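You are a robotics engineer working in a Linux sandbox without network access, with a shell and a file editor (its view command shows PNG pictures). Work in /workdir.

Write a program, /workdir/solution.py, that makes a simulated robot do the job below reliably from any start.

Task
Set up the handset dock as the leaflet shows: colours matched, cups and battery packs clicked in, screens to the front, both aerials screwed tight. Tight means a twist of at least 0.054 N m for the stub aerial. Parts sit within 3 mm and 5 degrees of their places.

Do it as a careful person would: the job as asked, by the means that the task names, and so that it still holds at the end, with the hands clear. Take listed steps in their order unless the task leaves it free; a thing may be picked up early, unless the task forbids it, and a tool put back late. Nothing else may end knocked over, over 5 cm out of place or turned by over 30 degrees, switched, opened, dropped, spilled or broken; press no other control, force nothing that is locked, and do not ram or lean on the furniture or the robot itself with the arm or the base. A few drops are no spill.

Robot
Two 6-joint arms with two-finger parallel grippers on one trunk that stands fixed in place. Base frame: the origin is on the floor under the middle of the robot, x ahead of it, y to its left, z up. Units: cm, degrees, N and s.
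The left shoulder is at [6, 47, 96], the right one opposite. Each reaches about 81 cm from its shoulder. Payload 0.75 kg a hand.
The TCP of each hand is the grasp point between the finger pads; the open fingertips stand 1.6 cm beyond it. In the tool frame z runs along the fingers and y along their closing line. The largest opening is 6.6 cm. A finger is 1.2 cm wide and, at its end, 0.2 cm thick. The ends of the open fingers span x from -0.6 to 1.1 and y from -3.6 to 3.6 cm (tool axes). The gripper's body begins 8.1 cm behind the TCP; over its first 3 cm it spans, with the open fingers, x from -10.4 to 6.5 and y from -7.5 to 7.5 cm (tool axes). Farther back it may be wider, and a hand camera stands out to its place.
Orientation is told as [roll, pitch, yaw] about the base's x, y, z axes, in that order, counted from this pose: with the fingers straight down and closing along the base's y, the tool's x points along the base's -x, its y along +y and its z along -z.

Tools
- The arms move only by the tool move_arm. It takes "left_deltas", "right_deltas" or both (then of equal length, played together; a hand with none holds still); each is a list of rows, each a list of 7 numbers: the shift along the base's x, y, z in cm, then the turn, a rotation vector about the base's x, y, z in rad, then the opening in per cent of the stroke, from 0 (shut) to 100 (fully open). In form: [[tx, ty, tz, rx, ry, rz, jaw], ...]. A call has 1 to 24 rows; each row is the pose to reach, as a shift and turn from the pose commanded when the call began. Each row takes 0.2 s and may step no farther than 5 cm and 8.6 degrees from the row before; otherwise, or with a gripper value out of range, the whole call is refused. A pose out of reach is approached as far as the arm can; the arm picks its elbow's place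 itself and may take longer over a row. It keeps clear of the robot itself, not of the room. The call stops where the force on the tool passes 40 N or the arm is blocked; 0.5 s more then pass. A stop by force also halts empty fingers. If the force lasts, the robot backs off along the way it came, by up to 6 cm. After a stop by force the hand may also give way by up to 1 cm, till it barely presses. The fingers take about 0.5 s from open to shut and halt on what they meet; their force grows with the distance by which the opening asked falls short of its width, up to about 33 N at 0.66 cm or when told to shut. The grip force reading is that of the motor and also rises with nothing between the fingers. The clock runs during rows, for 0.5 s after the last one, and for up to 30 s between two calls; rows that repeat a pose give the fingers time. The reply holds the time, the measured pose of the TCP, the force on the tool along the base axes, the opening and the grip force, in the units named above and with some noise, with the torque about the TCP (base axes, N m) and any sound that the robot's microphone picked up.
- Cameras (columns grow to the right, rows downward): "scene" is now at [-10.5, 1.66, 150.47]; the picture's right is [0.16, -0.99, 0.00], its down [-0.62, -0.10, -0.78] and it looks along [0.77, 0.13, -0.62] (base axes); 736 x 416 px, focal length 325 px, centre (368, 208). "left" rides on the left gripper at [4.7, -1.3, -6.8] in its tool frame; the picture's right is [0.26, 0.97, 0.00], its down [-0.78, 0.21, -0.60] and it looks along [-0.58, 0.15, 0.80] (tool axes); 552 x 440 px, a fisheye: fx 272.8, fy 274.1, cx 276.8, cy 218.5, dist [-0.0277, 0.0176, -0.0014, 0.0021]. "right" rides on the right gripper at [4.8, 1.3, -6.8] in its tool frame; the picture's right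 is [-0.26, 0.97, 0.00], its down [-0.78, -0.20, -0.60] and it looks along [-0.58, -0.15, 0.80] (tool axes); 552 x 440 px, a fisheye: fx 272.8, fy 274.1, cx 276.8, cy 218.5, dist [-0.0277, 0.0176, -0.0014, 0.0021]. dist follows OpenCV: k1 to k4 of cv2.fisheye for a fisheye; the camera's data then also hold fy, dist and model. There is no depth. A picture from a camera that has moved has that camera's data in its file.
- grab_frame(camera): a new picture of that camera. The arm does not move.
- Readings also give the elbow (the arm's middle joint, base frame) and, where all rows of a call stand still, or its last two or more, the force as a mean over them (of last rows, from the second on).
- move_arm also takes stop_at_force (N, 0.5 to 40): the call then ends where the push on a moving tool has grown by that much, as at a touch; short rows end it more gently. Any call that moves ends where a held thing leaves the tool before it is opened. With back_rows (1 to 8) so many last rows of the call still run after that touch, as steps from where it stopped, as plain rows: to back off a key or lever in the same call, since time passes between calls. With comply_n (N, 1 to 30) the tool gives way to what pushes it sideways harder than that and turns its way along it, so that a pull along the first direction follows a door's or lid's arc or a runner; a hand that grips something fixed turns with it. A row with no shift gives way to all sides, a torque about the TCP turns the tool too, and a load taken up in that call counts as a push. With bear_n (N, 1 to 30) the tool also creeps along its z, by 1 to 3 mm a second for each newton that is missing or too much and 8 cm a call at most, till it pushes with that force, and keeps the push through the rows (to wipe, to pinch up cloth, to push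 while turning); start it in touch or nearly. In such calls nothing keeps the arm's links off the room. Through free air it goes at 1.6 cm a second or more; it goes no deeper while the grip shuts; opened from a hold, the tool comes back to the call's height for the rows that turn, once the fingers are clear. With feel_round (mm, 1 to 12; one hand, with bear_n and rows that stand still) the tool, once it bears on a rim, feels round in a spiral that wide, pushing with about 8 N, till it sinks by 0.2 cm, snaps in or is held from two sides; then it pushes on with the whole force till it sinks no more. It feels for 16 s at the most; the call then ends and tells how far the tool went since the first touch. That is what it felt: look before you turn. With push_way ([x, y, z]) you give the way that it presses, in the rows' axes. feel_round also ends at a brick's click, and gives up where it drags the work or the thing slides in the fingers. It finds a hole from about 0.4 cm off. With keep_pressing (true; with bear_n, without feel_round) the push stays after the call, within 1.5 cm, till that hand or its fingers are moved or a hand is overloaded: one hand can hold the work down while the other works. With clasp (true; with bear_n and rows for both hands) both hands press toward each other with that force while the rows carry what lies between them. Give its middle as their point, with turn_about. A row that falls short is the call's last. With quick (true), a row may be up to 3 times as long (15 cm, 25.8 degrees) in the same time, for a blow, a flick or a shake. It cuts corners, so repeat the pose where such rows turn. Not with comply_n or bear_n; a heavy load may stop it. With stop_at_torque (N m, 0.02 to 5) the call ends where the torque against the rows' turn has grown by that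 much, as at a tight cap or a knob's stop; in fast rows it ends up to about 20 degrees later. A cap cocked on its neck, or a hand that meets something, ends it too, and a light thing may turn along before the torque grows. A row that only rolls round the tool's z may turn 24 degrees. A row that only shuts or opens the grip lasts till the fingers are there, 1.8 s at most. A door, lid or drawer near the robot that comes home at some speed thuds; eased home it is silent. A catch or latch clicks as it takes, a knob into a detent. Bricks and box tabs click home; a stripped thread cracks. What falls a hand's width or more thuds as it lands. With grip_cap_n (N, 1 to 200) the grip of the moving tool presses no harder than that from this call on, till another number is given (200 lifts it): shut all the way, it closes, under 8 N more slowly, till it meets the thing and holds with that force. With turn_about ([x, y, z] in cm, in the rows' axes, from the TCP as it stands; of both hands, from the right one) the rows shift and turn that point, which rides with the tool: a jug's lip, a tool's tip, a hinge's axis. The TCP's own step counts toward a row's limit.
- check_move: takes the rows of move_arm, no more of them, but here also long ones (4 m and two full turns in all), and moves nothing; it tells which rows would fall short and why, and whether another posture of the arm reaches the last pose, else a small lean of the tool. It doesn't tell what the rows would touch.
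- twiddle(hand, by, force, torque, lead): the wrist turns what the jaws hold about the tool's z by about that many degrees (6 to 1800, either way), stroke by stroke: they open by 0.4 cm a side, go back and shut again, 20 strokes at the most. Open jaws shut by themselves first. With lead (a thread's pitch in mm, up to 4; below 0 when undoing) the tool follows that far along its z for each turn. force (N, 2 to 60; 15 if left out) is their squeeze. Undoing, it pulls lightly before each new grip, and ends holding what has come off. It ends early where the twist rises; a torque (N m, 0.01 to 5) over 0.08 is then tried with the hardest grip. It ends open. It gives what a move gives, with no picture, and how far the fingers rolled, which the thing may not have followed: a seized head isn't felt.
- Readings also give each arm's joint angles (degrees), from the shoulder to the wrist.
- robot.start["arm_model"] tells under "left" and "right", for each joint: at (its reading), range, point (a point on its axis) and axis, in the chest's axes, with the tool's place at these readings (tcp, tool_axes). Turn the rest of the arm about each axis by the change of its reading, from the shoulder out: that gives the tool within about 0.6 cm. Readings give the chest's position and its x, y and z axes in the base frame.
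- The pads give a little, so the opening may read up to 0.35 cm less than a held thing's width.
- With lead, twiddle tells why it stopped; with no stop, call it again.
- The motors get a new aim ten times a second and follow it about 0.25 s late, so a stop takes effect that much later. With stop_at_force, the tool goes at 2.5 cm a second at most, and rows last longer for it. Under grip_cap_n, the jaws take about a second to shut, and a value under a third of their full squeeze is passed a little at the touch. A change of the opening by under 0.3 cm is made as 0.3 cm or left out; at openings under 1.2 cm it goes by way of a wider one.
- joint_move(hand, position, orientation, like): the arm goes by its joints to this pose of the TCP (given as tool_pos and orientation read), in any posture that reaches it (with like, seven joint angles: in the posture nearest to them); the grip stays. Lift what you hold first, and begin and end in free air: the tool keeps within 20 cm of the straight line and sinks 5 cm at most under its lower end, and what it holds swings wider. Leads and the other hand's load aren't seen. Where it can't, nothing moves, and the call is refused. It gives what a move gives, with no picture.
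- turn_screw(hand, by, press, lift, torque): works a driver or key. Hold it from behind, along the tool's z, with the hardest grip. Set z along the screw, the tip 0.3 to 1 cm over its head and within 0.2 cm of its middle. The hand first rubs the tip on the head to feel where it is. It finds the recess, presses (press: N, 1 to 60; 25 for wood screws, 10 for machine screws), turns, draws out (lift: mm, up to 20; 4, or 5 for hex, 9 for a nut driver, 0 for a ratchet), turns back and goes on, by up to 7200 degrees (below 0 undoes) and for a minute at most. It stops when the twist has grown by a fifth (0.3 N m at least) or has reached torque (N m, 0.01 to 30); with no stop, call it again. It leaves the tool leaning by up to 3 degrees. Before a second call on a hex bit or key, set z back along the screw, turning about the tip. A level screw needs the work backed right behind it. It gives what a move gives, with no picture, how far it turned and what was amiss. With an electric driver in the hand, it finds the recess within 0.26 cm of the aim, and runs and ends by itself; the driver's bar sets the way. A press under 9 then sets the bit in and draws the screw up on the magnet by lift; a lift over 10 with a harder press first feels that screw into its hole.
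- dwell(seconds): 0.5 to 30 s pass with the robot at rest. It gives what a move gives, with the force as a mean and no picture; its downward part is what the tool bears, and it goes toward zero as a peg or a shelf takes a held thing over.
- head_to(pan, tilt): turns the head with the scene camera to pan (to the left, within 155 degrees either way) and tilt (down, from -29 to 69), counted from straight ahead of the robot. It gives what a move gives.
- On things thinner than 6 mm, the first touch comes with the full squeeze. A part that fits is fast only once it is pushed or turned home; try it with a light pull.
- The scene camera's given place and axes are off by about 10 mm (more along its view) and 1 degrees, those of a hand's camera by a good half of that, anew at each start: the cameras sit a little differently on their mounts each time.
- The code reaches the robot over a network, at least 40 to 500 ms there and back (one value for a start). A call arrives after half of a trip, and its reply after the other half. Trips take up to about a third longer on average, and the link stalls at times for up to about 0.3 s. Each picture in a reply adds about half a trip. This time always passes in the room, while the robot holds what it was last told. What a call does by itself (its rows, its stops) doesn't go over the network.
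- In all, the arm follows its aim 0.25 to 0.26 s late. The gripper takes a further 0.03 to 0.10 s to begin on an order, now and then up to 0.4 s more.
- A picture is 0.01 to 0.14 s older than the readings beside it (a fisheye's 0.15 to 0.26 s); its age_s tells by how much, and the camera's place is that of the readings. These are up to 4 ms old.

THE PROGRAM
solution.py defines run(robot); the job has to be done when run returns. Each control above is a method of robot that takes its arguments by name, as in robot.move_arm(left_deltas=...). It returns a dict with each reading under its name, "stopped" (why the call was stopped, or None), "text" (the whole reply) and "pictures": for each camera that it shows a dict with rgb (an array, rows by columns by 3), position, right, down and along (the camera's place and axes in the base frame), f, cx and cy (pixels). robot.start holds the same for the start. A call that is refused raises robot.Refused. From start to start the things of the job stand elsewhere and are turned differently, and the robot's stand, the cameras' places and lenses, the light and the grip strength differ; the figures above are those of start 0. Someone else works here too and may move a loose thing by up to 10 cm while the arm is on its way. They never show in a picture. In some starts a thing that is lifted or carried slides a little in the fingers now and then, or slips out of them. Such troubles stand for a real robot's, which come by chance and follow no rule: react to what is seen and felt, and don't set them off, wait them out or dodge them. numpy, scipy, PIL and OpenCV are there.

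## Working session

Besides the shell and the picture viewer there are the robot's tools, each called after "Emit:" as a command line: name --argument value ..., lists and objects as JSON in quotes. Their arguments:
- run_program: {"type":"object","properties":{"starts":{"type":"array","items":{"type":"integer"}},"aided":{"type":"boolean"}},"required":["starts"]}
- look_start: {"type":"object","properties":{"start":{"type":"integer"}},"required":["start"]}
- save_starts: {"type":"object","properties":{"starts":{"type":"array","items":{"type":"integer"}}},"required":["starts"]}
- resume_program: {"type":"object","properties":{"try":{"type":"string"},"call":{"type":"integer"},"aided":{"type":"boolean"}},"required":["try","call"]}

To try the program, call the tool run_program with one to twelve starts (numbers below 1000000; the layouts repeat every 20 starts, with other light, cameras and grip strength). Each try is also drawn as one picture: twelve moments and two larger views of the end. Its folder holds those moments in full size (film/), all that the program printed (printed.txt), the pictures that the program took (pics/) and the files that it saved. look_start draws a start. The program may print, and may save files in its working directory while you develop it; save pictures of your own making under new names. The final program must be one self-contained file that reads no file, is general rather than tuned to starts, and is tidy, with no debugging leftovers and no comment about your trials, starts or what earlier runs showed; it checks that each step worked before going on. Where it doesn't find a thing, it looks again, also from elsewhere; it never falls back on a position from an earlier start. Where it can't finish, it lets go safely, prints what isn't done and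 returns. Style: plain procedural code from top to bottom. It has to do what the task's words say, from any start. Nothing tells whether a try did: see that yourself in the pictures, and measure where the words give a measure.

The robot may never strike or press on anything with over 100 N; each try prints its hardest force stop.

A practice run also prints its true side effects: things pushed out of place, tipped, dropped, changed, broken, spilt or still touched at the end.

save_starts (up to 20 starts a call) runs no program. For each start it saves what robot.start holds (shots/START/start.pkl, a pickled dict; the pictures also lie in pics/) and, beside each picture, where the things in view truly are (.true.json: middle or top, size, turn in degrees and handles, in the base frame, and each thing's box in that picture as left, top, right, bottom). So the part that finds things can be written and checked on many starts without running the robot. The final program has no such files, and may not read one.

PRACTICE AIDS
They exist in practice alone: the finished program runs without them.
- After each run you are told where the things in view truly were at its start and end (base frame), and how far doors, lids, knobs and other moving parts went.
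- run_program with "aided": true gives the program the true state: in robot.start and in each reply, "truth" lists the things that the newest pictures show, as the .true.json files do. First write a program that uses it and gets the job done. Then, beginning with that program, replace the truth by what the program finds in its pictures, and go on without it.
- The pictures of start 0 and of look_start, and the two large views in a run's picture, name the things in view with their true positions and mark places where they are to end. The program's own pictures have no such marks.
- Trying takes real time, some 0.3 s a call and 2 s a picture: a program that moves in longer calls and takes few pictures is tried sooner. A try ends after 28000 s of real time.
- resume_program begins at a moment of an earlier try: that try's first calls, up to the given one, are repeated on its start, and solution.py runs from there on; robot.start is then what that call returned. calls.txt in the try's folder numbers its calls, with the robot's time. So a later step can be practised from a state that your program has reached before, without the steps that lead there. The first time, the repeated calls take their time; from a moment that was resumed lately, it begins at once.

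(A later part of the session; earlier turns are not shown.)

```bash
cd /workdir && cat src/c_vision.py
```

```text
# ---------------------------------------------------------------- pictures

def project(picture, points):
    """Pixels of points that are given in the camera's axes."""
    x, y, z = points[..., 0], points[..., 1], points[..., 2]
    if "dist" in picture:
        k1, k2, k3, k4 = picture["dist"]
        off_axis = np.hypot(x, y) + 1e-9
        angle = np.minimum(np.arctan2(off_axis, z), 1.7)
        square = angle * angle
        scale = angle * (1 + square * (k1 + square * (k2 + square * (k3 + square * k4)))) / off_axis
    else:
        scale = 1 / np.maximum(z, 1e-3)
    return np.stack([picture["f"] * scale * x + picture["cx"], picture.get("fy", picture["f"]) * scale * y + picture["cy"]], -1)


def pixels(picture, points):
    return project(picture, apply(inv(picture["pose"]), points))


def lookup(image, places):
    """The image at these pixels; beyond the frame, at its border."""
    height, width = image.shape[:2]
    return image[np.clip(places[..., 1] + 0.5, 0, height - 1).astype(int), np.clip(places[..., 0] + 0.5, 0, width - 1).astype(int)]


def paint_hull(image, places, value, grow=0):
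    hull = cv2.convexHull(np.clip(places, -2000, 2000).round().astype(np.int32))
    cv2.fillConvexPoly(image, hull, value)
    if grow:
        cv2.polylines(image, [hull], True, value, 2 * grow + 1)


def given_pose(picture):
    left, _, right = np.linalg.svd(np.stack([picture["right"], picture["down"], picture["along"]], 1))
    return frame(left @ right, picture["position"])


def grab(camera):
    picture = dict(LINK["robot"].grab_frame(camera=camera)["pictures"][camera])
    picture["log"] = cv2.GaussianBlur(np.log(np.asarray(picture["rgb"], np.float32) + 10), (0, 0), 0.6)
    picture["hidden"] = np.ones(picture["log"].shape[:2], np.uint8)
    picture["hidden"][4:-4, 4:-4] = 0
    picture["pose"] = given_pose(picture)
    dev_picture(camera, picture)  # DEV
    return picture


def look(hand):
    """A picture from the hand's camera, with its true pose and with what the robot hides marked."""
    picture, arm = grab(hand), ARM[hand]
    picture["joints"] = solve_joints(inv(SHOULDER[hand]) @ picture["pose"] @ inv(arm["given_mount"]))
    picture["pose"] = tool(hand, picture["joints"]) @ arm["mount"]
    hidden = picture["hidden"]
    rows, columns = np.indices(hidden.shape)
    hidden[np.hypot(columns - picture["cx"], rows - picture["cy"]) > 276] = 1
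    heights = np.linspace(FINGER[0, 0], FINGER[-1, 0], 16)
    half, inner, outer = (np.interp(-heights, -FINGER[:, 0], FINGER[:, k]) for k in (1, 2, 3))
    for side in (-1, 1):
        rings = np.stack([np.c_[PAD[0] + edge * half, side * (opening(hand) / 2 + face), heights]
                          for edge in (-1, 0, 1) for face in (inner, outer)], 1)
        rings = project(picture, apply(inv(arm["mount"]), rings))
        for k in range(len(rings) - 1):
            paint_hull(hidden, rings[k:k + 2].reshape(-1, 2), 1, 4)
    other = other_hand(hand)
    centres, radii = arm_spheres(other, sensed(other)[None], opening(other))
    for point, radius in zip(apply(inv(picture["pose"]), centres[0]), radii):
        if point[2] > radius:
            place = project(picture, point).round().astype(int)
            cv2.circle(hidden, tuple(place.tolist()), int(1.2 * picture["f"] * (radius + 0.7) / norm(point)), 1, -1)
    return picture


def tints(picture):
    """For each pixel, its number in TINTS; the board's wood tells the light and the colour cast."""
    if "tints" not in picture:
        places = pixels(picture, grid(np.arange(-17, 11, 1.0), np.arange(-42, 43, 1.0), [0.0]))
        seen = lookup(picture["log"], places[lookup(picture["hidden"], places) == 0]) - np.log(np.array(PAINT["wood"]) + 10)
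        seen = seen[np.ptp(seen, axis=1) < 0.35]
        if len(seen) > 30:
            LINK["light"] = np.median(seen[seen.mean(1) >= np.percentile(seen.mean(1), 60)], 0)
        red, green, blue = np.moveaxis(picture["log"] - LINK.get("light", 0), -1, 0)
        picture["tints"] = np.select(
            [(blue - red > 0.4) & (blue - green > 0.18), (green - red > 0.25) & (green - blue > 0.12),
             (red - green > 0.29) & (green - blue > 0.18), green - blue > 0.5,
             (red + green + blue < 3 * np.log(72)) & (green - blue < 0.22)],
            [TINTS.index(name) for name in ("blue", "green", "orange", "yellow", "black")], 0).astype(np.uint8)
    return picture["tints"]


# ---------------------------------------------------------------- what the things should look like

def cast_at(thing, eye, rays):
    """Which rays (in the thing's axes) meet it, how far away, and on which of its planes."""
    inverse = 1 / np.where(np.abs(rays) < 1e-9, 1e-9, rays)
    first, second = ((thing["middle"] + side * thing["half"] - eye) * inverse for side in (-1, 1))
    index = np.flatnonzero(np.maximum(np.minimum(first, second).max(1), 0) <= np.maximum(first, second).min(1))
    planes, owner = thing["planes"], thing["owner"]
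    slope = planes[:, :3] @ rays[index].T + 1e-12
    depth = -(planes @ np.r_[eye, 1])[:, None] / slope
    entering, starts = np.where(slope < 0, depth, -np.inf), np.flatnonzero(np.diff(owner, prepend=-1))
    near, far = np.maximum.reduceat(entering, starts), np.minimum.reduceat(np.where(slope < 0, np.inf, depth), starts)
    near[(near > far) | (near < 0)] = np.inf
    hit = np.isfinite(near.min(0))
    return index[hit], near.min(0)[hit], np.where(owner[:, None] == near.argmin(0), entering, -np.inf).argmax(0)[hit]


def cast(scene, eye, rays):
    """What each ray meets first in a scene, which is a list of things with their poses."""
    count = len(rays)
    seen = dict(depth=np.full(count, 1e3), paint=np.full((count, 3), 4.9), tint=np.zeros(count, int),
                normal=np.zeros((count, 3)), name=np.full(count, "", object))
    for thing, pose in scene:
        index, depth, plane = cast_at(thing, (eye - pose[:3, 3]) @ pose[:3, :3], rays @ pose[:3, :3])
        nearer = depth < seen["depth"][index]
        index, solid = index[nearer], thing["owner"][plane[nearer]]
        seen["depth"][index], seen["normal"][index] = depth[nearer], thing["planes"][plane[nearer], :3] @ pose[:3, :3].T
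        seen["paint"][index], seen["tint"][index], seen["name"][index] = thing["paint"][solid], thing["tint"][solid], thing["name"]
    return seen


def present_scene():
    return [(thing, where(thing)) for thing in placed()]


def visible_edges(picture, camera, scene, thing):
    """The points of the thing's outline that should show as edges, with the change of colour across each."""
    pose, eye, into_camera = where(thing), camera[:3, 3], inv(camera)
    points, along, first, second = np.split(thing["outline"], 4, axis=1)
    facing = [((apply(inv(pose), eye) - points) * normal).sum(1) > 0 for normal in (first, second)]
    is_crease = facing[0] & facing[1] & ((first * second).sum(1) < 0.6)
    points, along = apply(pose, points), along @ pose[:3, :3].T
    across = np.cross(along, unit(points - eye))
    keep = (is_crease | (facing[0] != facing[1])) & (norm(across) > 0.12)
    keep &= lookup(picture["hidden"], project(picture, apply(into_camera, points))) == 0
    points, along, across, length = points[keep], along[keep], unit(across[keep]), norm(across[keep])
    distance = norm(points - eye)
    step = np.maximum(0.05, 0.0025 * distance)
    one, two = (cast(scene, eye, unit(points - eye + side * step[:, None] * across)) for side in (1, -1))
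    keep = distance - np.minimum(one["depth"], two["depth"]) < 0.12 + 5 * step
    keep &= (one["name"] == thing["name"]) | (two["name"] == thing["name"])
    colour = one["paint"] - two["paint"]
    shade = np.log((1.63 + np.maximum(one["normal"][:, 2], -0.4)) / (1.63 + np.maximum(two["normal"][:, 2], -0.4)))
    keep &= ((np.abs(colour).max(1) > 0.05) | (norm(one["normal"] - two["normal"]) > 0.9)
             | ((np.abs(one["depth"] - two["depth"]) > 0.5) & (np.abs(shade) > 0.1)))
    points, along, across = points[keep], along[keep], across[keep]
    places = project(picture, apply(into_camera, points))
    normal = unit(project(picture, apply(into_camera, points + 0.01 * along)) - places)[:, ::-1] * [-1, 1]
    rate = ((project(picture, apply(into_camera, points + 0.01 * across)) - places) * normal).sum(1)[:, None] / 0.01
    return dict(points=points, places=places, normal=normal * np.sign(rate), rate=across * np.abs(rate),
                colour=colour[keep], shade=shade[keep], length=np.minimum(2.5 * length[keep], 1))


def edge_response(picture, edges, reach):
    """How well the picture shows each expected edge at offsets across it, and how much each edge counts."""
    offsets = np.arange(-reach - 1, reach + 1.1, 0.5)
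    line = edges["places"][:, None] + offsets[:, None] * edges["normal"][:, None]
    profile = 0
    for aside in (-1.5, 0, 1.5):
        places = (line + aside * edges["normal"][:, None, ::-1] * [-1, 1]).astype(np.float32)
        profile = profile + cv2.remap(picture["log"], places, None, cv2.INTER_LINEAR, borderMode=cv2.BORDER_REPLICATE) / 3
    change = profile[:, 4:] - profile[:, :-4]
    hue = edges["colour"] - edges["colour"].mean(1, keepdims=True)
    light, vivid = edges["colour"].mean(1) + edges["shade"], norm(hue) > 0.3
    trust = np.where(np.abs(light) > 0.25, light, 0) * np.where(vivid, 0.3, 1)
    response = (change * hue[:, None]).sum(2) + trust[:, None] * change.mean(2)
    response /= np.maximum(0.7 * (norm(hue) ** 2 + trust * light), 1e-3)[:, None]
    plain = (norm(hue) < 0.15) & (trust == 0)
    response[plain] = np.abs(change[plain].mean(2)) / 0.25
    weight = np.where(vivid, 1, np.clip(np.abs(light), 0.3, 1) * np.where(plain, 0.5, 1))
    return offsets[2:-2], np.maximum(response, 0), weight * edges["length"]


def likeliest_edge(offsets, response, expected, blur):
    """The offset of the best edge near the expected one, and how sure it is."""
    left, middle, right = response[:, :-2], response[:, 1:-1], response[:, 2:]
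    score = ((middle >= left) & (middle > right)) * np.minimum(middle, 1) ** 1.5
    score = score * np.exp(-0.5 * ((offsets[1:-1] - expected[:, None]) / blur) ** 2)
    best = np.arange(len(score)), score.argmax(1)
    fine = 0.5 * (left[best] - right[best]) / np.minimum(left[best] - 2 * middle[best] + right[best], -1e-6)
    return offsets[1:-1][best[1]] + 0.5 * np.clip(fine, -1, 1), score[best] ** 2 / (score.sum(1) + 0.05)


def leeway(place, angle, axes=np.eye(3)):
    """The weights that hold a pose to its expected place (cm) and turn (degrees) along these axes."""
    return block_diag(*(axes / (np.ones(3) * spread) ** 2 @ axes.T for spread in (place, np.radians(angle))))


FIXED = leeway(1e-3, 1e-2)
SLIDING = leeway([0.7, 0.7, 0.03], [0.2, 0.2, 8])
LOOSE = leeway(0.5, 6)
DOCK_LEEWAY = leeway([0.2, 0.2, 0.01], [0.05, 0.05, 1])
CAMERA_LEEWAY = leeway(0.13, 0.18)


def fit(pictures, movable, blur=6, camera_leeway=CAMERA_LEEWAY):
    """Moves things, given with their leeway, till their edges lie on those of the pictures.

    Each gets "shown", how many of its edges between two colours were looked for, "support", the share of them
    that was found, and a "credit" for all edges found less those missed.
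    Returns the cameras' poses, which give way a little too.
    """
    things = [thing for thing, _ in movable]
    poses = [where(thing) for thing in things] + [picture["pose"] for picture in pictures]
    pivots = [centre(thing) for thing in things] + [picture["pose"][:3, 3] for picture in pictures]
    prior = block_diag(*[weights for _, weights in movable], *[camera_leeway] * len(pictures))
    steps = np.zeros((len(poses), 6))
    cameras = poses[len(things):]
    for width in np.r_[np.geomspace(blur, 1, 1 + int(np.ceil(np.log(blur) / 0.6))), 1]:
        scene, found = present_scene(), []
        for j, k in grid(np.arange(len(things)), np.arange(len(things), len(poses))):
            edges = visible_edges(pictures[k - len(things)], cameras[k - len(things)], scene, things[j])
            if len(edges["points"]):
                slopes = np.zeros((len(edges["points"]), len(poses), 6))
                for index, sign in ((j, 1), (k, -1)):
                    slopes[:, index] = sign * np.c_[edges["rate"], np.cross(edges["points"] - pivots[index], edges["rate"])]
                offsets, response, weight = edge_response(pictures[k - len(things)], edges, int(2 * width + 2))
                found.append((slopes.reshape(len(weight), -1), response, weight, np.full(len(weight), j),
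                              norm(edges["rate"]), norm(edges["colour"]) > 0.05, edges["length"]))
        if not found:
            for thing in things:
                thing.update(support=0, shown=0, credit=0)
            break
        slopes, response, weight, owner, scale, painted, length = (np.concatenate(column) for column in zip(*found))
        change = np.zeros(steps.size)
        for _ in range(3):
            target, sure = likeliest_edge(offsets, response, slopes @ change, width)
            weighted = slopes.T * weight * sure / (2 * width) ** 2
            change = np.linalg.solve(weighted @ slopes + prior, weighted @ target - prior @ steps.ravel())
        steps += change.reshape(-1, 6)
        met = (response * (np.abs(offsets - (slopes @ change)[:, None]) < np.maximum(0.8, 0.05 * scale)[:, None])).max(1) > 0.4
        for j, thing in enumerate(things):
            set_pose(thing, moved(poses[j], steps[j], pivots[j]))
            count = weight ** 2 * painted * (owner == j)
            thing.update(shown=count.sum(), support=count @ met / (count.sum() + 3),
                         credit=count @ (met - 0.45) + (0.9 * length * ~painted * (owner == j)) @ (met - 0.3))
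        cameras = [moved(*triple) for triple in zip(poses, steps, pivots)][len(things):]
    dev_fit(pictures, movable, poses, steps)  # DEV
    return cameras


def colour_match(pictures, thing):
    """The share of the thing's visible surface that has the colour it should have."""
    points = apply(where(thing), thing["middle"] + thing["half"] * RANDOM.uniform(-1, 1, (800, 3)))
    scene, right, looked_at = present_scene(), 0, 0
    for picture in pictures:
        eye, places = picture["pose"][:3, 3], pixels(picture, points)
        seen = cast(scene, eye, unit(points - eye))
        visible = (seen["name"] == thing["name"]) & (seen["tint"] > 0) & (lookup(picture["hidden"], places) == 0)
        right += (visible & (lookup(tints(picture), places) == seen["tint"])).sum()
        looked_at += visible.sum()
    return right / (looked_at + 10)


# ---------------------------------------------------------------- searching pictures

def climb(score, poses, spread, point, rounds=5, brood=250):
    """The best pose that random steps of shrinking size, turning about a point of the pose, lead to."""
    for k in range(rounds):
        best = poses[np.argsort(-score(poses))[:8]]
        parents = best[RANDOM.integers(len(best), size=brood)]
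        steps = RANDOM.normal(size=(brood, 6)) * spread * 0.1 ** (k / rounds)
        poses = np.concatenate([best, moved(parents, steps, apply(parents, point))])
    scores = score(poses)
    return poses[scores.argmax()], scores.max()


def dock_likeness(picture, views):
    """For poses of the dock in the camera's axes, how well its colours and the wood about it match the picture."""
    if "pattern" not in LINK:
        points = np.r_[grid(np.arange(-9, 9.1, 2.0), np.arange(-19.25, 20, 3.5), [DOCK_TOP]),
                       grid([-4.4, -3.0], np.add.outer(list(BAYS.values()), [-3.2, -1.8, 1.0, 2.3]).ravel(), [DOCK_TOP])]
        paint = cast([(THINGS[name], np.eye(4)) for name in ("board", "dock")], 1e2 * Z, unit(points - 1e2 * Z))["paint"]
        LINK["pattern"] = points, paint
    points, paint = LINK["pattern"]
    if "soft" not in picture:
        picture["soft"] = cv2.GaussianBlur(picture["log"], (0, 0), 1.5)
    places = project(picture, apply(views, points))
    shown = (lookup(picture["hidden"], places) == 0)[..., None]
    count = shown.sum(1, keepdims=True) + 1e-6
    seen, due = ((colours - (colours * shown).sum(1, keepdims=True) / count) * shown
                 for colours in (lookup(picture["soft"], places), paint))
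    seen, due = (colours - 0.6 * colours.mean(2, keepdims=True) for colours in (seen, due))
    match = (seen * due).sum((1, 2)) / np.sqrt((seen ** 2).sum((1, 2)) * (due ** 2).sum((1, 2)) + 1e-6)
    return match * np.minimum(count.ravel() / len(points) * 2, 1)


def evidence(picture, thing):
    """An image that is 1 where the thing's colour shows unexplained, -1 where it can't be, and 0 where unknown."""
    own = tints(picture) == thing["tint"][0]
    covered, explained = np.zeros((2,) + own.shape, np.uint8)
    for other, pose in present_scene():
        if other["kind"] != "ground" and other is not thing:
            for low, high, tint in zip(other["low"], other["high"], other["tint"]):
                places = pixels(picture, apply(pose, grid(*np.linspace(low, high, 3).T)))
                paint_hull(covered, places, 1)
                if tint == thing["tint"][0]:
                    paint_hull(explained, places, 1, 2)
    image = np.where(own, 1.0 - explained, np.where(np.isin(tints(picture), thing["tint"][thing["tint"] > 0]), 0, 0.7 * covered - 1))
    if thing["tint"][0] == TINTS.index("black"):
        image[own & (covered > 0)] *= 0.3
    return (image * (1 - picture["hidden"])).astype(np.float32)


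def silhouette_score(thing, pictures, images, poses):
    """The evidence inside the thing's outline less that close around it, summed over the pictures."""
    inner = thing["half"] * ([0.68, 0.68, 1] if thing["is_rod"] else 1)
    points, areas, is_outer = [], [], []
    for outer, k, side in grid([0, 1], np.arange(3), [-1, 1]):
        half = inner + outer * np.clip(0.7 * inner, 0.6, 1.2)
        counts = np.clip(np.ceil(half * 1.3), 2, 6).astype(int)
        face = grid(*[[side] if j == k else (2 * np.arange(n) + 1) / n - 1 for j, n in enumerate(counts)]) * half
        is_screen = thing["kind"] == "handset" and (outer, k, side) == (0, 0, -1)
        points.append(face + thing["middle"])
        areas.append(np.tile(side * np.eye(3)[k] * half.prod() / half[k] / len(face) * (not is_screen), (len(face), 1)))
        is_outer += [outer == 1] * len(face)
    points, areas, is_outer = np.vstack(points), np.vstack(areas), np.array(is_outer)
    total = np.zeros(len(poses))
    for picture, image in zip(pictures, images):
        views = inv(picture["pose"]) @ poses
        eyes = inv(views)[:, :3, 3] - thing["middle"]
        seen = lookup(image, project(picture, apply(views, points)))
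        seen = np.where(is_outer, -0.6 * np.maximum(seen, 0), seen + 0.6 * np.maximum(seen, 0))
        total += (np.maximum(unit(eyes) @ areas.T, 0) * seen).sum(1) * np.minimum(35 / norm(eyes), 1) ** 2
    return total / (norm(areas[~is_outer]).sum() / 4)


def rest_leeway(thing, pose):
    if ground_height(apply(pose, thing["middle"])) == DOCK_TOP:
        return LOOSE
    if thing["kind"] == "stylus" and pose[2, 2] > 0.7:
        return leeway([0.7, 0.7, 0.1], [5, 5, 1])
    if thing["is_rod"] and pose[2, 2] < 0.7:
        return leeway([0.7, 0.7, 0.2], [2, 2, 8])
    return SLIDING


def is_confirmed(thing):
    return thing["support"] > 0.5 and thing["shown"] > 15


def track(hand, picture, thing, weights, spread=2.0):
    """Fits a thing that should lie within its leeway, or so many times that.

    Returns whether it was found there, or None if too little of it is in view to tell.
    A thing that isn't in the hand also corrects the arm's model for the posture of this, the hand's newest picture.
    """
    expected, is_held = where(thing), rides_on(thing, hand)

    def fit_from(pose):
        set_pose(thing, pose)
        camera = fit([picture], [(thing, weights)], 8, FIXED if is_held else CAMERA_LEEWAY)[0]
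        return {key: thing[key] for key in ("at", "support", "shown", "credit")}, camera
    results = [fit_from(expected)]
    if thing["shown"] <= 15:
        set_pose(thing, expected)
        return None
    if thing["support"] < (0.6 if thing["kind"] == "fixture" else 0.75):
        set_pose(thing, expected)
        steps = spread * RANDOM.multivariate_normal(np.zeros(6), np.linalg.inv(weights), 1500)
        poses = moved(expected, steps, centre(thing))
        if thing["kind"] != "fixture":
            poses = poses[np.argsort(-silhouette_score(thing, [picture], [evidence(picture, thing)], poses))]
        results += [fit_from(pose) for pose in poses[:4]]
    best, camera = max(results, key=lambda result: result[0]["credit"])
    thing.update(best)
    if not is_confirmed(thing) or (thing["kind"] != "fixture" and thing["support"] < 0.8 and colour_match([picture], thing) < 0.5):
        set_pose(thing, expected)
        return False
    ARM[hand]["base"] = camera @ inv(picture["pose"]) @ ARM[hand]["base"]
    picture["pose"] = camera
    return True


def rough_guesses(thing, pictures, images, low, high):
    """The likeliest resting poses of the thing within these bounds, by its outline alone, with their merits."""
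    def score(poses):
        return silhouette_score(thing, pictures, images, poses)
    spacing, is_handset = 0.4 if thing["is_rod"] else 0.8, thing["kind"] == "handset"
    places = grid(np.arange(low[0], high[0], spacing), np.arange(low[1], high[1], spacing), [0.0])
    guesses = []
    for up in [up for up, _ in RESTS[thing["kind"]] if up.sum() > 0 or (is_handset and up[0] < 0)]:
        middles = places + np.outer(ground_height(places) + abs(up @ thing["half"]), Z)
        seen = np.array([lookup(image, pixels(picture, middles)) for picture, image in zip(pictures, images)])
        votes = seen.sum(0) + 1.3 * RANDOM.random(len(places))
        if is_handset:
            votes = np.maximum(votes, 0) + cv2.dilate(seen.sum(0).reshape(len(np.unique(places[:, 0])), -1), np.ones((9, 9))).ravel()
        likely = places[np.argsort(-votes)[:min(450, (votes > 1.31).sum() + 1)]]
        yaws = [0] if thing["is_rod"] and up[2] else np.arange(0, 360 if is_handset and not up[0] else 180, 15)
        poses = resting(thing, up, (likely[:, None] + np.outer(yaws, Z)).reshape(-1, 3))
        scores = score(poses)
        for _ in range(3):
            if len(poses):
                near = norm(apply(poses, thing["middle"]) - apply(poses[scores.argmax()], thing["middle"])) < 4
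                seeds = poses[near][np.argsort(-scores[near])[:8]]
                guesses.append(climb(score, seeds, [0.6, 0.6, 0, 0, 0, 0.12], thing["middle"], 4, 80))
                poses, scores = poses[~near], scores[~near]
    return sorted(guesses, key=lambda guess: -guess[1])


def fitted_flips(thing, pose, pictures):
    """Fits the thing each way round that has this outline. Returns the poses that hold up, each after its credit."""
    results = []
    flips = [np.eye(4), turn(X, 180)] + ([] if thing["is_rod"] else [turn(Y, 180), turn(Z, 180)])
    poses = lifted(pose, -overhang(thing, pose)) @ shift(*thing["middle"]) @ flips @ shift(*-thing["middle"])
    for flipped in [*poses, *[lifted(low, overhang(thing, low)) for low in poses if overhang(thing, low) > 0.3]]:
        if thing["is_rod"] and flipped[2, 2] < -0.7:
            continue
        set_pose(thing, flipped)
        fit(pictures, [(thing, rest_leeway(thing, flipped))], 4)
        match = colour_match(pictures, thing)
        is_as_before = thing["last_seen"] is not None and norm(between(thing["last_seen"], flipped)[3:]) < 1
        dev_note("   guess", thing["name"], centre(thing), where(thing)[2, :3], thing["support"], thing["shown"], match, thing["credit"] * match ** 2)  # DEV
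        if is_confirmed(thing) and match > 0.45 and thing["credit"] > 0:
            results.append((thing["credit"] * match ** 2 * (1.3 if is_as_before else 1), where(thing)))
    return results


def search(thing, pictures, low=BOARD_LOW, high=BOARD_HIGH):
    """Looks for the thing, resting in any way, within these bounds.

    Returns 0 if it wasn't found, and else up to 1, by how much better its pose fits than one that is turned over.
    """
    thing.update(on=None, at=None)
    images = [evidence(picture, thing) for picture in pictures]
    results, first_merit = [], 0
    for pose, merit in rough_guesses(thing, pictures, images, low, high)[:6]:
        middle = apply(pose, thing["middle"])
        if merit < max(0.2, 0.6 * first_merit) or (results and norm(middle - apply(results[0][1], thing["middle"])) > 4):
            continue
        views = [picture for picture, image in zip(pictures, images) if silhouette_score(thing, [picture], [image], pose[None]) > 0.1]
        views = sorted(views, key=lambda picture: norm(picture["pose"][:3, 3] - middle))[:4]
        if len(views) > 1:
            results = sorted(results + fitted_flips(thing, pose, views), key=lambda result: -result[0])
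            first_merit = max(first_merit, merit * bool(results))
    thing["at"] = results[0][1] if results else None
    if not results:
        return 0
    axes = slice(2, 3) if thing["is_rod"] else slice(3)
    rivals = [credit for credit, pose in results if norm((pose - thing["at"])[:3, axes].T).max() > 0.7]
    return max(1 - max(rivals, default=0) / results[0][0], 0.01)
```

```bash
cd /workdir && cat src/d_motion.py src/dev.py
```

```text
# ---------------------------------------------------------------- room to move

# Space off the board that is left to the leaflet, to whatever lies at the sides, and to the robot's stand.
KEEP_OUT = [(shift(41, 5, 0), np.array([19, 35, 30])), (shift(18, 67, 0), np.array([42, 20, 5])),
            (shift(18, -67, 0), np.array([42, 20, 7])), (shift(-47, 0, 0), np.array([23, 80, 10]))]


def fill(low, high, radius):
    """Spheres (x, y, z, radius) that fill a box."""
    low, high = np.add(low, radius), np.subtract(high, radius)
    counts = np.ceil(np.maximum(high - low, 0) / (1.5 * radius) - 0.01).astype(int) + 1
    centres = grid(*[np.linspace(a, b, n) if n > 1 else [(a + b) / 2] for a, b, n in zip(low, high, counts)])
    return np.c_[centres, np.full(len(centres), radius)]


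def hand_spheres():
    """Spheres in tool axes; the last column tells to which side each goes when the fingers open."""
    finger = []
    for z in (1.4, 0.9, 0.3, -0.4, -1.2, -2.2, -3.4, -4.8, -6.6):
        half, inner, outer = (np.interp(-z, -FINGER[:, 0], FINGER[:, k]) for k in (1, 2, 3))
        finger.append(fill([PAD[0] - half, inner, z], [PAD[0] + half, outer, z], (outer - inner) / 2))
    finger = np.vstack(finger)
    body = np.vstack([fill([-2.4, -7.7, -11.1], [2.8, 7.7, -8.0], 1.55), fill([-10.6, -2.4, -13], [-5.6, 2.4, -8.4], 1.4),
                      fill([3.6, -2.2, -9.4], [6.7, 2.2, -6.3], 1.2), fill([-6, -2, -14], [4, 2, -10], 2),
                      fill([-3.2, -3.2, -23], [3.2, 3.2, -10], 3.2)])
    return np.vstack([np.c_[spheres, np.full(len(spheres), side)]
                      for spheres, side in ((finger, 1), (finger * [1, -1, 1, 1], -1), (body, 0))])


HAND_SPHERES = hand_spheres()
HAND_SLOP = 0.1 * norm(HAND_SPHERES[:, :3] - 1.5 * Z)     # farther from the fingertips, more room is wanted


def other_hand(hand):
    return HANDS[hand == "left"]


def load_of(hand):
    return [thing for thing in parts() if rides_on(thing, hand)]


def hand_at(poses, gaps):
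    """The centres of the hand's spheres at these tool poses and openings."""
    return apply(poses, HAND_SPHERES[:, :3] + np.multiply.outer(np.multiply.outer(gaps, HAND_SPHERES[:, 4] / 2), Y))


def arm_spheres(hand, joints, gap):
    """Centres and radii of spheres over hand and forearm, for each row of joint angles."""
    base = ARM[hand]["base"]
    elbow, wrist, pose = links(joints + ARM[hand]["offset"])
    forearm = apply(base, wrist[:, None] + np.linspace(0.1, 1, 7)[:, None] * (elbow - wrist)[:, None])
    return np.concatenate([hand_at(base @ pose, gap), forearm], 1), np.r_[HAND_SPHERES[:, 3], [3.5] * 7]


def blocks_of(things):
    """The things as boxes: the pose of the middle and half the size."""
    blocks = []
    for thing in things:
        pose = where(thing)
        if thing["name"] == "dock":
            blocks.append((pose @ shift(0, 0, DOCK_TOP / 2), thing["half"] * [1, 1, 0] + DOCK_TOP / 2 * Z))
            blocks += [(pose @ shift(x, y, DOCK_TOP), np.array([0.5, 0.5, STUD_HEIGHT])) for x, y in STUDS.values()]
        else:
            blocks.append((pose @ shift(*thing["middle"]), thing["half"]))
    return blocks


def room(centres, radii, wanted, blocks):
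    """For each row of spheres, the smallest gap to the blocks as a share of the gap wanted; 1 at most."""
    least = np.ones(len(centres))
    lowest, highest = (centres - (radii + wanted)[:, None]).min(1), (centres + (radii + wanted)[:, None]).max(1)
    for pose, half in blocks:
        reach = np.abs(pose[:3, :3]) @ half
        near = np.flatnonzero(((lowest < pose[:3, 3] + reach) & (highest > pose[:3, 3] - reach)).all(1) & (least > -1))
        outside = np.abs((centres[near] - pose[:3, 3]) @ pose[:3, :3]) - half
        gaps = norm(np.maximum(outside, 0)) + np.minimum(outside.max(2), 0) - radii
        least[near] = np.minimum(least[near], (gaps / wanted).min(1))
    return least


def hand_room(poses, gaps, things):
    """The room that the hand has among the things when it works at these poses."""
    centres, body = hand_at(poses, gaps), HAND_SPHERES[:, 4] == 0
    return np.minimum(room(centres, HAND_SPHERES[:, 3], 0.3 + HAND_SLOP, blocks_of(things)),
                      room(centres[:, body], HAND_SPHERES[body, 3], HAND_SLOP[body], KEEP_OUT))


def travel_room(hand, joints, gap):
    """The room that the arm and its load have when they pass through these joint angles."""
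    load, other = load_of(hand), other_hand(hand)
    centres, radii = arm_spheres(hand, joints, gap)
    wanted = 4 + np.r_[HAND_SLOP, [2] * 7]
    for thing in load:
        spheres = fill(thing["middle"] - thing["half"], thing["middle"] + thing["half"], min(thing["half"].min(), 0.9))
        carried = apply(tool(hand, joints) @ inv(tool(hand)) @ where(thing), spheres[:, :3])
        centres, radii, wanted = np.concatenate([centres, carried], 1), np.r_[radii, spheres[:, 3]], np.r_[wanted, [4.5] * len(spheres)]
    blocks = blocks_of(thing for thing in placed() if not rides_on(thing, hand)) + KEEP_OUT
    if not all(is_placed(thing) for thing in parts()):
        blocks.append((shift(0, 0, 0), np.array([40, 70, 13])))
    others, sizes = arm_spheres(other, sensed(other)[None], opening(other))
    blocks += [(shift(*point), np.full(3, size + 1)) for point, size in zip(others[0, ::2], sizes[::2]) if size > 1]
    return room(centres, radii, wanted, blocks)


# ---------------------------------------------------------------- moving

def call(tool_name, **arguments):
    """Tells whether the robot took the call and went through with it."""
    try:
        reply = getattr(LINK["robot"], tool_name)(**arguments)
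    except LINK["robot"].Refused as refusal:
        print("Refused:", refusal)
        return False
    LINK["reading"] = reply
    LINK["clicks"] += any(word in line for line in reply["text"].splitlines() if "heard" in line for word in ("snap", "click"))
    dev_call(tool_name, arguments, reply)  # DEV
    return not reply["stopped"] and "out of reach" not in reply["text"]


def dense(path, step=3.5):
    """The path of joint angles with enough points put between for the tool to make only small steps."""
    points = [path[:1]]
    for start, end in zip(path, path[1:]):
        poses = links(np.linspace(start, end, 9))[2]
        length = norm(np.diff(poses[:, :3, 3], axis=0)).max() / step
        swing = Rotation.from_matrix(poses[1:, :3, :3] @ np.swapaxes(poses[:-1, :3, :3], 1, 2)).magnitude().max() / 0.125
        points.append(np.linspace(start, end, 2 + int(8 * max(length, swing)))[1:])
    return np.vstack(points)


def send(hand, path, rest=0, **options):
    """Commands the joints along the path. Tells whether the robot went through with it."""
    arm = ARM[hand]
    path = np.array([arm["aim"], *path] + [path[-1]] * rest)
    path[1:, 2], path[1:, 4] = np.maximum(path[1:, 2], np.radians(17)), np.maximum(path[1:, 4], np.radians(10))
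    path = dense(path)[1:]
    for piece in np.array_split(path, (len(path) + 23) // 24):
        start = links(arm["aim"])[2]
        rows = [[*between(start, pose).tolist(), 100 * arm["jaw"] / WIDEST] for pose in links(piece)[2]]
        if not call("move_arm", **{hand + "_deltas": rows}, **options):
            arm["aim"], arm["astray"] = aim_for(hand, sensed(hand)), True
            return False
        arm["aim"] = piece[-1]
    return True


def set_aim(hand, joints):
    """Goes to these joint angles by an absolute command, after which the robot's aim is known for sure."""
    pose = SHOULDER[hand] @ links(joints)[2]
    angles = Rotation.from_matrix(pose[:3, :3] @ STRAIGHT_DOWN).as_euler("xyz", degrees=True)
    like = np.insert(np.degrees(joints * JOINT_SIGNS[hand]), 2, 0)
    if call("joint_move", hand=hand, position=pose[:3, 3].tolist(), orientation=angles.tolist(), like=like.tolist()):
        ARM[hand].update(aim=joints, astray=False)


def grip(hand, width, **options):
    ARM[hand]["jaw"] = float(np.clip(width, 0, WIDEST))
    return send(hand, [ARM[hand]["aim"]], 1, **options)


def route(hand, goal, gap):
    """The least risky way to the goal on which the arm first rises by its shoulder and at last sinks by it."""
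    start, shoulder = sensed(hand), np.eye(6)[1]
    rises = grid(*[[0, 0.1, 0.22, 0.36, 0.55]] * 2)
    best = np.inf, None
    for first, second in rises[np.argsort(rises.sum(1))]:
        path = np.array([start, start - first * shoulder, goal - second * shoulder, goal])
        if best[0] > 0.1 * (first + second):
            risk = (np.exp(6 - 6 * travel_room(hand, dense(path, 1.8), gap)) - 1).sum() / 400
            best = min(best, (risk + 0.1 * (first + second), path), key=lambda pair: pair[0])
    return best[1]


def aim_for(hand, joints):
    """The aim that makes the joints settle at these angles, but for their play."""
    heights = links(joints[..., None, :] + 1e-5 * np.eye(7, 6))[2][..., 2, 3]
    return joints + SAG * (heights[..., :6] - heights[..., 6:]) / 1e-5 + ARM[hand]["bias"]


def learn_bias(hand, start, least):
    """Learns how far off their aim the joints settle; those that came more than the least angle have used up their play."""
    arm, here = ARM[hand], sensed(hand)
    lag = arm["aim"] - aim_for(hand, here)
    play = np.where(np.abs(here - start) > least, PLAY * np.sign(here - start), np.clip(lag, -PLAY, PLAY))
    arm["bias"] = arm["bias"] + 0.25 * np.clip(lag - play, -0.012, 0.012)


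def travel(hand, goal, jaw=None):
    """Goes through free air to these joint angles. Tells whether it got there."""
    arm = ARM[hand]
    if not np.isfinite(goal).all():
        return False
    if arm["astray"]:
        arm["bias"] = np.zeros(6)
        set_aim(hand, aim_for(hand, sensed(hand)) - 0.02 * np.eye(6)[1])
    arm.update(base=arm["stand"], jaw=arm["jaw"] if jaw is None else jaw)
    way = route(hand, goal, max(arm["jaw"], opening(hand)))
    path, trailing, origin = [], np.zeros(6), way[0]
    for start, end, step in zip(way, way[1:], (2, 3.5, 2)):
        if norm(end - start) > 0:
            moving = np.abs(end - start) > CLOSE_ENOUGH
            trailing, origin = np.where(moving, PLAY * np.sign(end - start), trailing), np.where(moving, start, origin)
            path += list(aim_for(hand, dense(np.array([start, end, end]), step)[1:]) + trailing)
    went = send(hand, path or [arm["aim"]], 1)
    if went:
        learn_bias(hand, origin, 0.03)
    return went


def park(hand):
    if np.abs(sensed(hand) - PARKED).max() > 0.1:
        travel(hand, PARKED)


def give_for(hand, force, point):
    """How far beyond their place the joints must be aimed for the tool to push with this force at this point."""
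    joints = sensed(hand)
    poses = tool(hand, np.vstack([joints, joints + 1e-5 * np.eye(6)]))
    places = apply(poses, apply(inv(poses[0]), point)) / 100
    return (places[1:] - places[0]) / 1e-5 @ force / STIFFNESS


def nudge(hand, target, push=None, point=None, step=1.0, rest=1):
    """One straight move to the target that allows for the play in the joints; in touch, with a push (N) at a point."""
    start, here = sensed(hand), tool(hand)
    way = between(here, target)
    count = 1 + int(max(norm(way[:3]) / step, norm(way[3:]) / (0.08 * step)))
    path = joints_for(hand, moved(here, np.outer(np.arange(1, count + 1) / count, way), here[:3, 3])) - start
    path = path[np.isfinite(path).all(1)]
    if not len(path):
        return False
    give = 0 if push is None else give_for(hand, np.asarray(push, float), target[:3, 3] if point is None else point)
    side = np.sign(path[-1] + give) * (np.abs(path[-1] + give) > CLOSE_ENOUGH)
    went = send(hand, aim_for(hand, start + path) + give + PLAY * side, rest)
    if went and push is None:
        learn_bias(hand, start, 1.5 * CLOSE_ENOUGH)
    return went


def sweep(hand, poses, push=np.zeros(3), **options):
    """Takes the tool through these close poses, the first of which is about where it is, with a push (N) at the pads."""
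    joints = joints_for(hand, poses[1:])
    if not np.isfinite(joints).all():
        return False
    trailing = [np.clip(ARM[hand]["aim"] - aim_for(hand, sensed(hand)), -PLAY, PLAY)]
    for step in np.diff([sensed(hand), *joints], axis=0):
        trailing.append(np.clip(trailing[-1] + 4 * step, -PLAY, PLAY))
    return send(hand, aim_for(hand, joints) + trailing[1:] + give_for(hand, push, apply(tool(hand), PAD)), **options)


def settle(hand, target, within, tries, point=PAD, upright=0.5):
    """Nudges till a point of the tool is within so many cm of its target; errors in height count by `upright`."""
    for attempt in range(tries + 1):
        error = between(tool(hand), target, point)
        if norm(error[:3] * [1, 1, upright]) < within and norm(error[3:]) < 0.008 + 0.05 * within:
            return True
        if attempt == tries or not nudge(hand, target):
            return False


def descend(hand, target, within=0.12):
    """Comes straight down on the target from above it. Tells whether nothing was in the way."""
    height = tool(hand)[2, 3] - target[2, 3]
    settle(hand, lifted(target, height), 2 * within, 3, upright=0.2)
    for stop in np.linspace(height, 0.3, 2 + int(height / 2.2))[1:]:
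        if not nudge(hand, lifted(target, stop)):
            return False
        if tool(hand)[2, 3] - target[2, 3] > stop + 0.9:
            bias = ARM[hand]["bias"]
            nudge(hand, lifted(target, stop))
            if tool(hand)[2, 3] - target[2, 3] > stop + 0.9:
                ARM[hand]["bias"] = bias
                return False
        settle(hand, lifted(target, stop), 2.5 * within, 2, upright=0)
    return True


def rise(hand, height):
    """Goes straight up, or as far as the arm reaches."""
    target = lifted(tool(hand), height)
    nudge(hand, lifted(tool(hand), min(height, 1.5)), step=0.5)
    return nudge(hand, target, step=1.5, rest=1)


# ---------------------------------------------------------------- looking about

def viewpoints(hand, point, nearest, farthest, count=900):
    """Joint angles from which the hand's camera has a clear view of the point, with their costs and the camera's places."""
    lean = np.c_[RANDOM.normal(0, 0.5, (count, 2)), np.zeros(count)]
    axes = rot(lean) @ turn(Z, RANDOM.uniform(0, 360, count))[:, :3, :3] @ STRAIGHT_DOWN
    eye, distance = ARM[hand]["mount"][:3, 3], RANDOM.uniform(nearest, farthest, count)
    poses = frame(axes, point) @ frame(place=-eye - np.outer(distance, unit(np.array([-0.33, -0.04 * eye[1], 1]))))
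    joints, eyes = joints_for(hand, poses), apply(poses, eye)
    cost = strain(joints)
    keep = np.flatnonzero(np.isfinite(cost) & (eyes[:, 2] - point[2] > 0.3 * distance))
    keep = keep[travel_room(hand, joints[keep], WIDEST) >= 0.8]
    scene = [(thing, pose) for thing, pose in present_scene() if (np.abs(apply(inv(pose), point) - thing["middle"]) > thing["half"] + 0.3).any()]
    keep = keep[cast(scene, point, unit(eyes[keep] - point))["depth"] > distance[keep]]
    return joints[keep], cost[keep], eyes[keep]


def look_at(point, hands=HANDS, distances=(15, 24), unlike=(), steep=1):
    """A picture of the point by whichever of the hands can best take it, from another side than these pictures."""
    choices = []
    for hand in hands:
        joints, cost, eyes = viewpoints(hand, point, *distances)
        cost = cost + 0.25 * np.abs(joints - sensed(hand)).max(1) + 0.04 * norm(eyes - point) - steep * unit(eyes - point)[:, 2]
        for picture in unlike:
            cost += 4 * np.maximum(unit(eyes - point) @ unit(picture["pose"][:3, 3] - point) - 0.5, 0)
        if len(cost):
            choices.append((cost.min(), hand, joints[cost.argmin()]))
    if not choices:
        return []
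    _, hand, joints = min(choices, key=lambda choice: choice[0])
    park(other_hand(hand))
    travel(hand, joints, WIDEST)
    return [look(hand)]


def find_dock():
    """The dock's pose in the robot's base frame, or None."""
    tilts = [(0, 52), (0, 42), (20, 50), (-20, 50), (0, 62)]
    for pan, tilt in tilts:
        call("head_to", pan=pan, tilt=tilt)
        picture = grab("scene")

        def score(poses):
            return dock_likeness(picture, inv(picture["pose"]) @ poses)
        guesses = grid(np.arange(24, 76, 1.5), np.arange(-30, 31, 2.0), [70, 75, 80], [-24, -12, 0, 12, 24])
        poses = frame(place=guesses[:, :3]) @ turn(Z, guesses[:, 3])
        scores = np.concatenate([score(some) for some in np.array_split(poses, 10)])
        pose, merit = climb(score, poses[np.argsort(-scores)[:8]], [1, 1, 2, 0, 0, 0.08], np.zeros(3))
        picture["pose"] = inv(pose) @ picture["pose"]
        camera = fit([picture], [(THINGS["dock"], FIXED)], 2, leeway([2, 2, 3], [0.3, 0.3, 4]))[0]
        dev_note("dock", merit, pose[:3, 3], THINGS["dock"]["support"], (given_pose(picture) @ inv(camera))[:3, 3])  # DEV
        if merit > 0.6 and THINGS["dock"]["support"] > 0.4:
            return given_pose(picture) @ inv(camera)
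    return None


def solve_arm(hand, shots, base):
    """Fits the arm's base, its joints' offsets and its camera's mount to where the camera was seen to be."""
    joints, cameras = (np.array(column) for column in zip(*shots))
    spread = np.r_[2, 2, 2, 0.015, 0.015, 0.04, 0.03, 0.03, 0.03, 0.06, 0.06, 0.06, 0.4, 0.4, 0.6, 0.007, 0.007, 0.007]

    def model(values):
        values = values * spread
        return dict(base=moved(base, values[:6], np.zeros(3)), offset=values[6:12],
                    mount=MOUNT[hand] @ frame(rot(values[15:]), values[12:15]))

    def misfit(values):
        arm = model(values)
        error = arm["base"] @ links(joints + arm["offset"])[2] @ arm["mount"] @ inv(cameras)
        return np.r_[np.c_[error[:, :3, 3] / 0.06, Rotation.from_matrix(error[:, :3, :3]).as_rotvec() / 0.004].ravel(), values]
    values = least_squares(misfit, np.zeros(18)).x
    values = least_squares(misfit, values, loss="soft_l1").x
    ARM[hand].update(model(values), stand=model(values)["base"])
    dev_note("arm", hand, len(shots), "rms", np.sqrt((misfit(values)[:-18].reshape(-1, 6) ** 2).mean(0)), values * spread)  # DEV
    return np.abs(misfit(values)[:-18]).reshape(-1, 6).max(1)


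def calibrate(hand):
    """Views the dock from many postures. Returns the pictures, or None if the arm could not be pinned down."""
    dock, base, shots, pictures, tried = THINGS["dock"], ARM[hand]["base"], [], [], [PARKED]
    side = 1 if hand == "left" else -1
    for attempt in range(22):
        point = np.array([0, side * RANDOM.uniform(-3, 12), DOCK_TOP + 1.5])
        joints, cost, eyes = viewpoints(hand, point, 22, 32)
        if not len(joints):
            continue
        novelty = norm((joints[:, None] - tried) * [3, 1.5, 1.5, 1, 1.5, 0.6]).min(1) * min(attempt / 2, 1)
        cost += 0.5 * np.abs(joints - sensed(hand)).max(1) - 2 * novelty - 3 * np.minimum(unit(eyes - point)[:, 2], 0.8)
        tried.append(joints[cost.argmin()])
        travel(hand, tried[-1], WIDEST)
        picture = look(hand)
        if len(shots) < 5:
            spread, wrist = np.array([1.5, 1.5, 1.5, 0.07, 0.07, 0.07]), apply(picture["pose"], -8 * Z)
            guesses = moved(picture["pose"], RANDOM.normal(size=(3000, 6)) * spread, wrist)
            picture["pose"], _ = climb(lambda poses: dock_likeness(picture, inv(poses)), guesses, spread / 2, 25 * Z, 7)
        camera = fit([picture], [(dock, FIXED)], 10, leeway(2, 4))[0]
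        dev_note("view", np.degrees(picture["joints"]), dock["support"], dock["shown"])  # DEV
        if dock["support"] > 0.55 and dock["shown"] > 200:
            shots.append((picture["joints"], camera))
            pictures.append(picture)
            misfits = solve_arm(hand, shots, base)
            if len(shots) > 5 and misfits.max() > 6:
                del shots[misfits.argmax()], pictures[misfits.argmax()]
                misfits = solve_arm(hand, shots, base)
            if len(shots) >= 10 and misfits.max() <= 6:
                for picture, (_, camera) in zip(pictures, shots):
                    picture["pose"] = camera
                return pictures
    return None


import pickle as _pk, time as _tm, os as _os
np.set_printoptions(suppress=True, linewidth=220, precision=2)
DEV = dict(n=0, calls=0, fits=0)


def dev_note(*a):
    a = [round(float(x), 2) if isinstance(x, (float, np.floating)) else x for x in a]
    open('log.txt', 'a').write(f"[{DEV['calls']} {LINK['reading']['t']:.0f}s cpu{_tm.process_time():.0f}] " + ' '.join(map(str, a)) + '\n')


def dev_state():
    return dict(ARM={h: dict(a) for h, a in ARM.items()}, things={n: {k: t[k] for k in t if k not in ('low', 'high', 'outline', 'paint', 'tint', 'is_rod', 'planes', 'owner', 'middle', 'half')} for n, t in THINGS.items()},
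                link={k: v for k, v in LINK.items() if k not in ('robot', 'reading', 'pattern')}, reading={k: v for k, v in LINK['reading'].items() if k not in ('pictures', 'text', 'truth', 'arm_model')}, calls=DEV['calls'])


def dev_picture(camera, picture):
    DEV['calls'] += 1
    picture['id'] = (DEV['calls'], camera)
    _pk.dump((DEV['calls'], dev_state()), open('states.pkl', 'ab'))


def dev_fit(pictures, movable, poses, steps):
    DEV['fits'] += 1
    _pk.dump(dict(n=DEV['fits'], pics=[(p.get('id'), p['pose']) for p in pictures], names=[t['name'] for t, _ in movable], prior=[w for _, w in movable], poses=poses, steps=steps, state=dev_state()), open('fits.pkl', 'ab'))
    dev_note('    fit', DEV['fits'], [p.get('id', (0,))[0] for p in pictures], *[f"| {t['name']} {t['support']:.2f} {t['shown']:.0f} {s[:3]} {np.degrees(s[3:]).round(1)}" for (t, _), s in zip(movable, steps)],
             'cam', steps[len(movable), :3], np.degrees(steps[len(movable), 3:]).round(1))
    if len(pictures) == 1 and pictures[0].get('id', (0,))[0] == DEV['calls'] and LINK.get('working'):
        for t, _ in movable:
            dev_truth(t)


_STD = ('tool_pos', 'orientation', 'contact_force', 'mean force', 'moment', 'finger_gap', 'finger_force', 'joint angles', 'elbow', 'joints allow')


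def dev_call(name, arguments, reply):
    DEV['calls'] += 1
    odd = [l for l in reply['text'].split('\n') if l and not any(s in l for s in _STD) and not l.startswith(('t:', 'chest', 'head pan', 'truth', 'stops so far'))]
    if odd or reply['stopped']:
        dev_note('  !!', name, reply['stopped'], odd)
    h = arguments.get('hand') or ('left' if 'left_deltas' in arguments else 'right')
    if 'aim' in ARM.get(h, {}):
        _pk.dump(dict(n=DEV['calls'], h=h, name=name, q=sensed(h), tool=tool(h), bias=ARM[h]['bias'], before=ARM[h]['aim'], rows=arguments.get(h + '_deltas'),
                      F=reply.get(h + '_mean force', reply[h + '_contact_force']), M=reply[h + '_moment'], gap=opening(h), t=reply['t']), open('calls.pkl', 'ab'))


def dev_part(tag, hand, thing, goal, point=(0, 0, 0)):
    e = between(np.eye(4), inv(goal) @ where(thing), point)
    r = LINK['reading']
    dev_note('      ', tag, e[:3], np.degrees(e[3:]).round(1), 'F', np.round(r.get(hand + '_mean force', r[hand + '_contact_force'])), 'M', r[hand + '_moment'], 'gap', opening(hand))


def dev_step(steps):
    dev_note('DONE', steps[0][0])
    _pk.dump((DEV['calls'], len(steps) - 1, dev_state()), open('steps.pkl', 'ab'))


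def dev_end(steps):
    dev_note('END', [s[0] for s in steps])
    for hand in HANDS if LINK.get('working') else ():
        pics = look_at(np.array([0, 0, 8.0]), [hand], (30, 38))
        for t in DEV.get('truth') or []:
            dev_note('   final', t['name'], t['centre'] - LINK['origin'], 'yaw', t['yaw'] + 90, 'tilt', t.get('tilt'))
        park(hand)


def dev_resume(robot, steps):
    """On a resumed try, takes up the state that was saved at the end of the step with the same clock reading."""
    if robot.start.get('t', 0) < 5:
        return
    import glob
    best = None
    for path in sorted(glob.glob('/workdir/runs/*/steps.pkl')):
        f = open(path, 'rb')
        try:
            while True:
                n, left, s = _pk.load(f)
                miss = sum(norm(np.subtract(s['reading'][h + '_tool_pos'], robot.start[h + '_tool_pos'])) for h in HANDS) + 0.05 * abs(s['reading']['t'] - robot.start['t'])
                if best is None or miss < best[0]:
                    best = miss, path, n, left, s
        except EOFError:
            pass
    miss, path, n, left, s = best
    ARM.update(s['ARM']); LINK.update(s['link'], robot=robot); DEV['calls'] = n
    dev_note('RESUMED', path, n, miss)
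    for name, t in s['things'].items():
        THINGS[name].update(t)
    del steps[:len(steps) - left]


def dev_seat(tag, hand, thing, seat, point=(0, 0, 0)):
    e = socket_error(thing, *seat(), point)
    r = LINK['reading']
    dev_note('      ', tag, e[:3], np.degrees(e[3:]).round(1), 'F', np.round(r.get(hand + '_mean force', r[hand + '_contact_force'])), 'gap', opening(hand))


def dev_wrap(robot):
    plain = robot.grab_frame

    def grab_frame(camera):
        r = plain(camera=camera)
        DEV['truth'] = r.get('truth')
        return r
    robot.grab_frame = grab_frame
    for t in robot.start.get('truth') or []:
        if t['name'] == 'charging dock' and 'origin' not in LINK:
            LINK['origin'] = np.array([t['centre'][0], t['centre'][1], 75.6])


def dev_truth(thing, tag=''):
    name = {'pack': 'battery pack', 'aerial': 'stub aerial', 'fixture': 'charging dock'}.get(thing['kind'], thing['name'])
    found = [t for t in DEV.get('truth') or [] if t['name'] == name]
    if found and 'origin' in LINK and is_placed(thing):
        t = min(found, key=lambda t: norm(t['centre'] - LINK['origin'] - centre(thing)))
        dev_note('      TRUTH', tag, thing['name'], t['centre'] - LINK['origin'], 'mine-true', centre(thing) - t['centre'] + LINK['origin'], 'yaw', t['yaw'] + 90, 'tilt', t.get('tilt'))
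```

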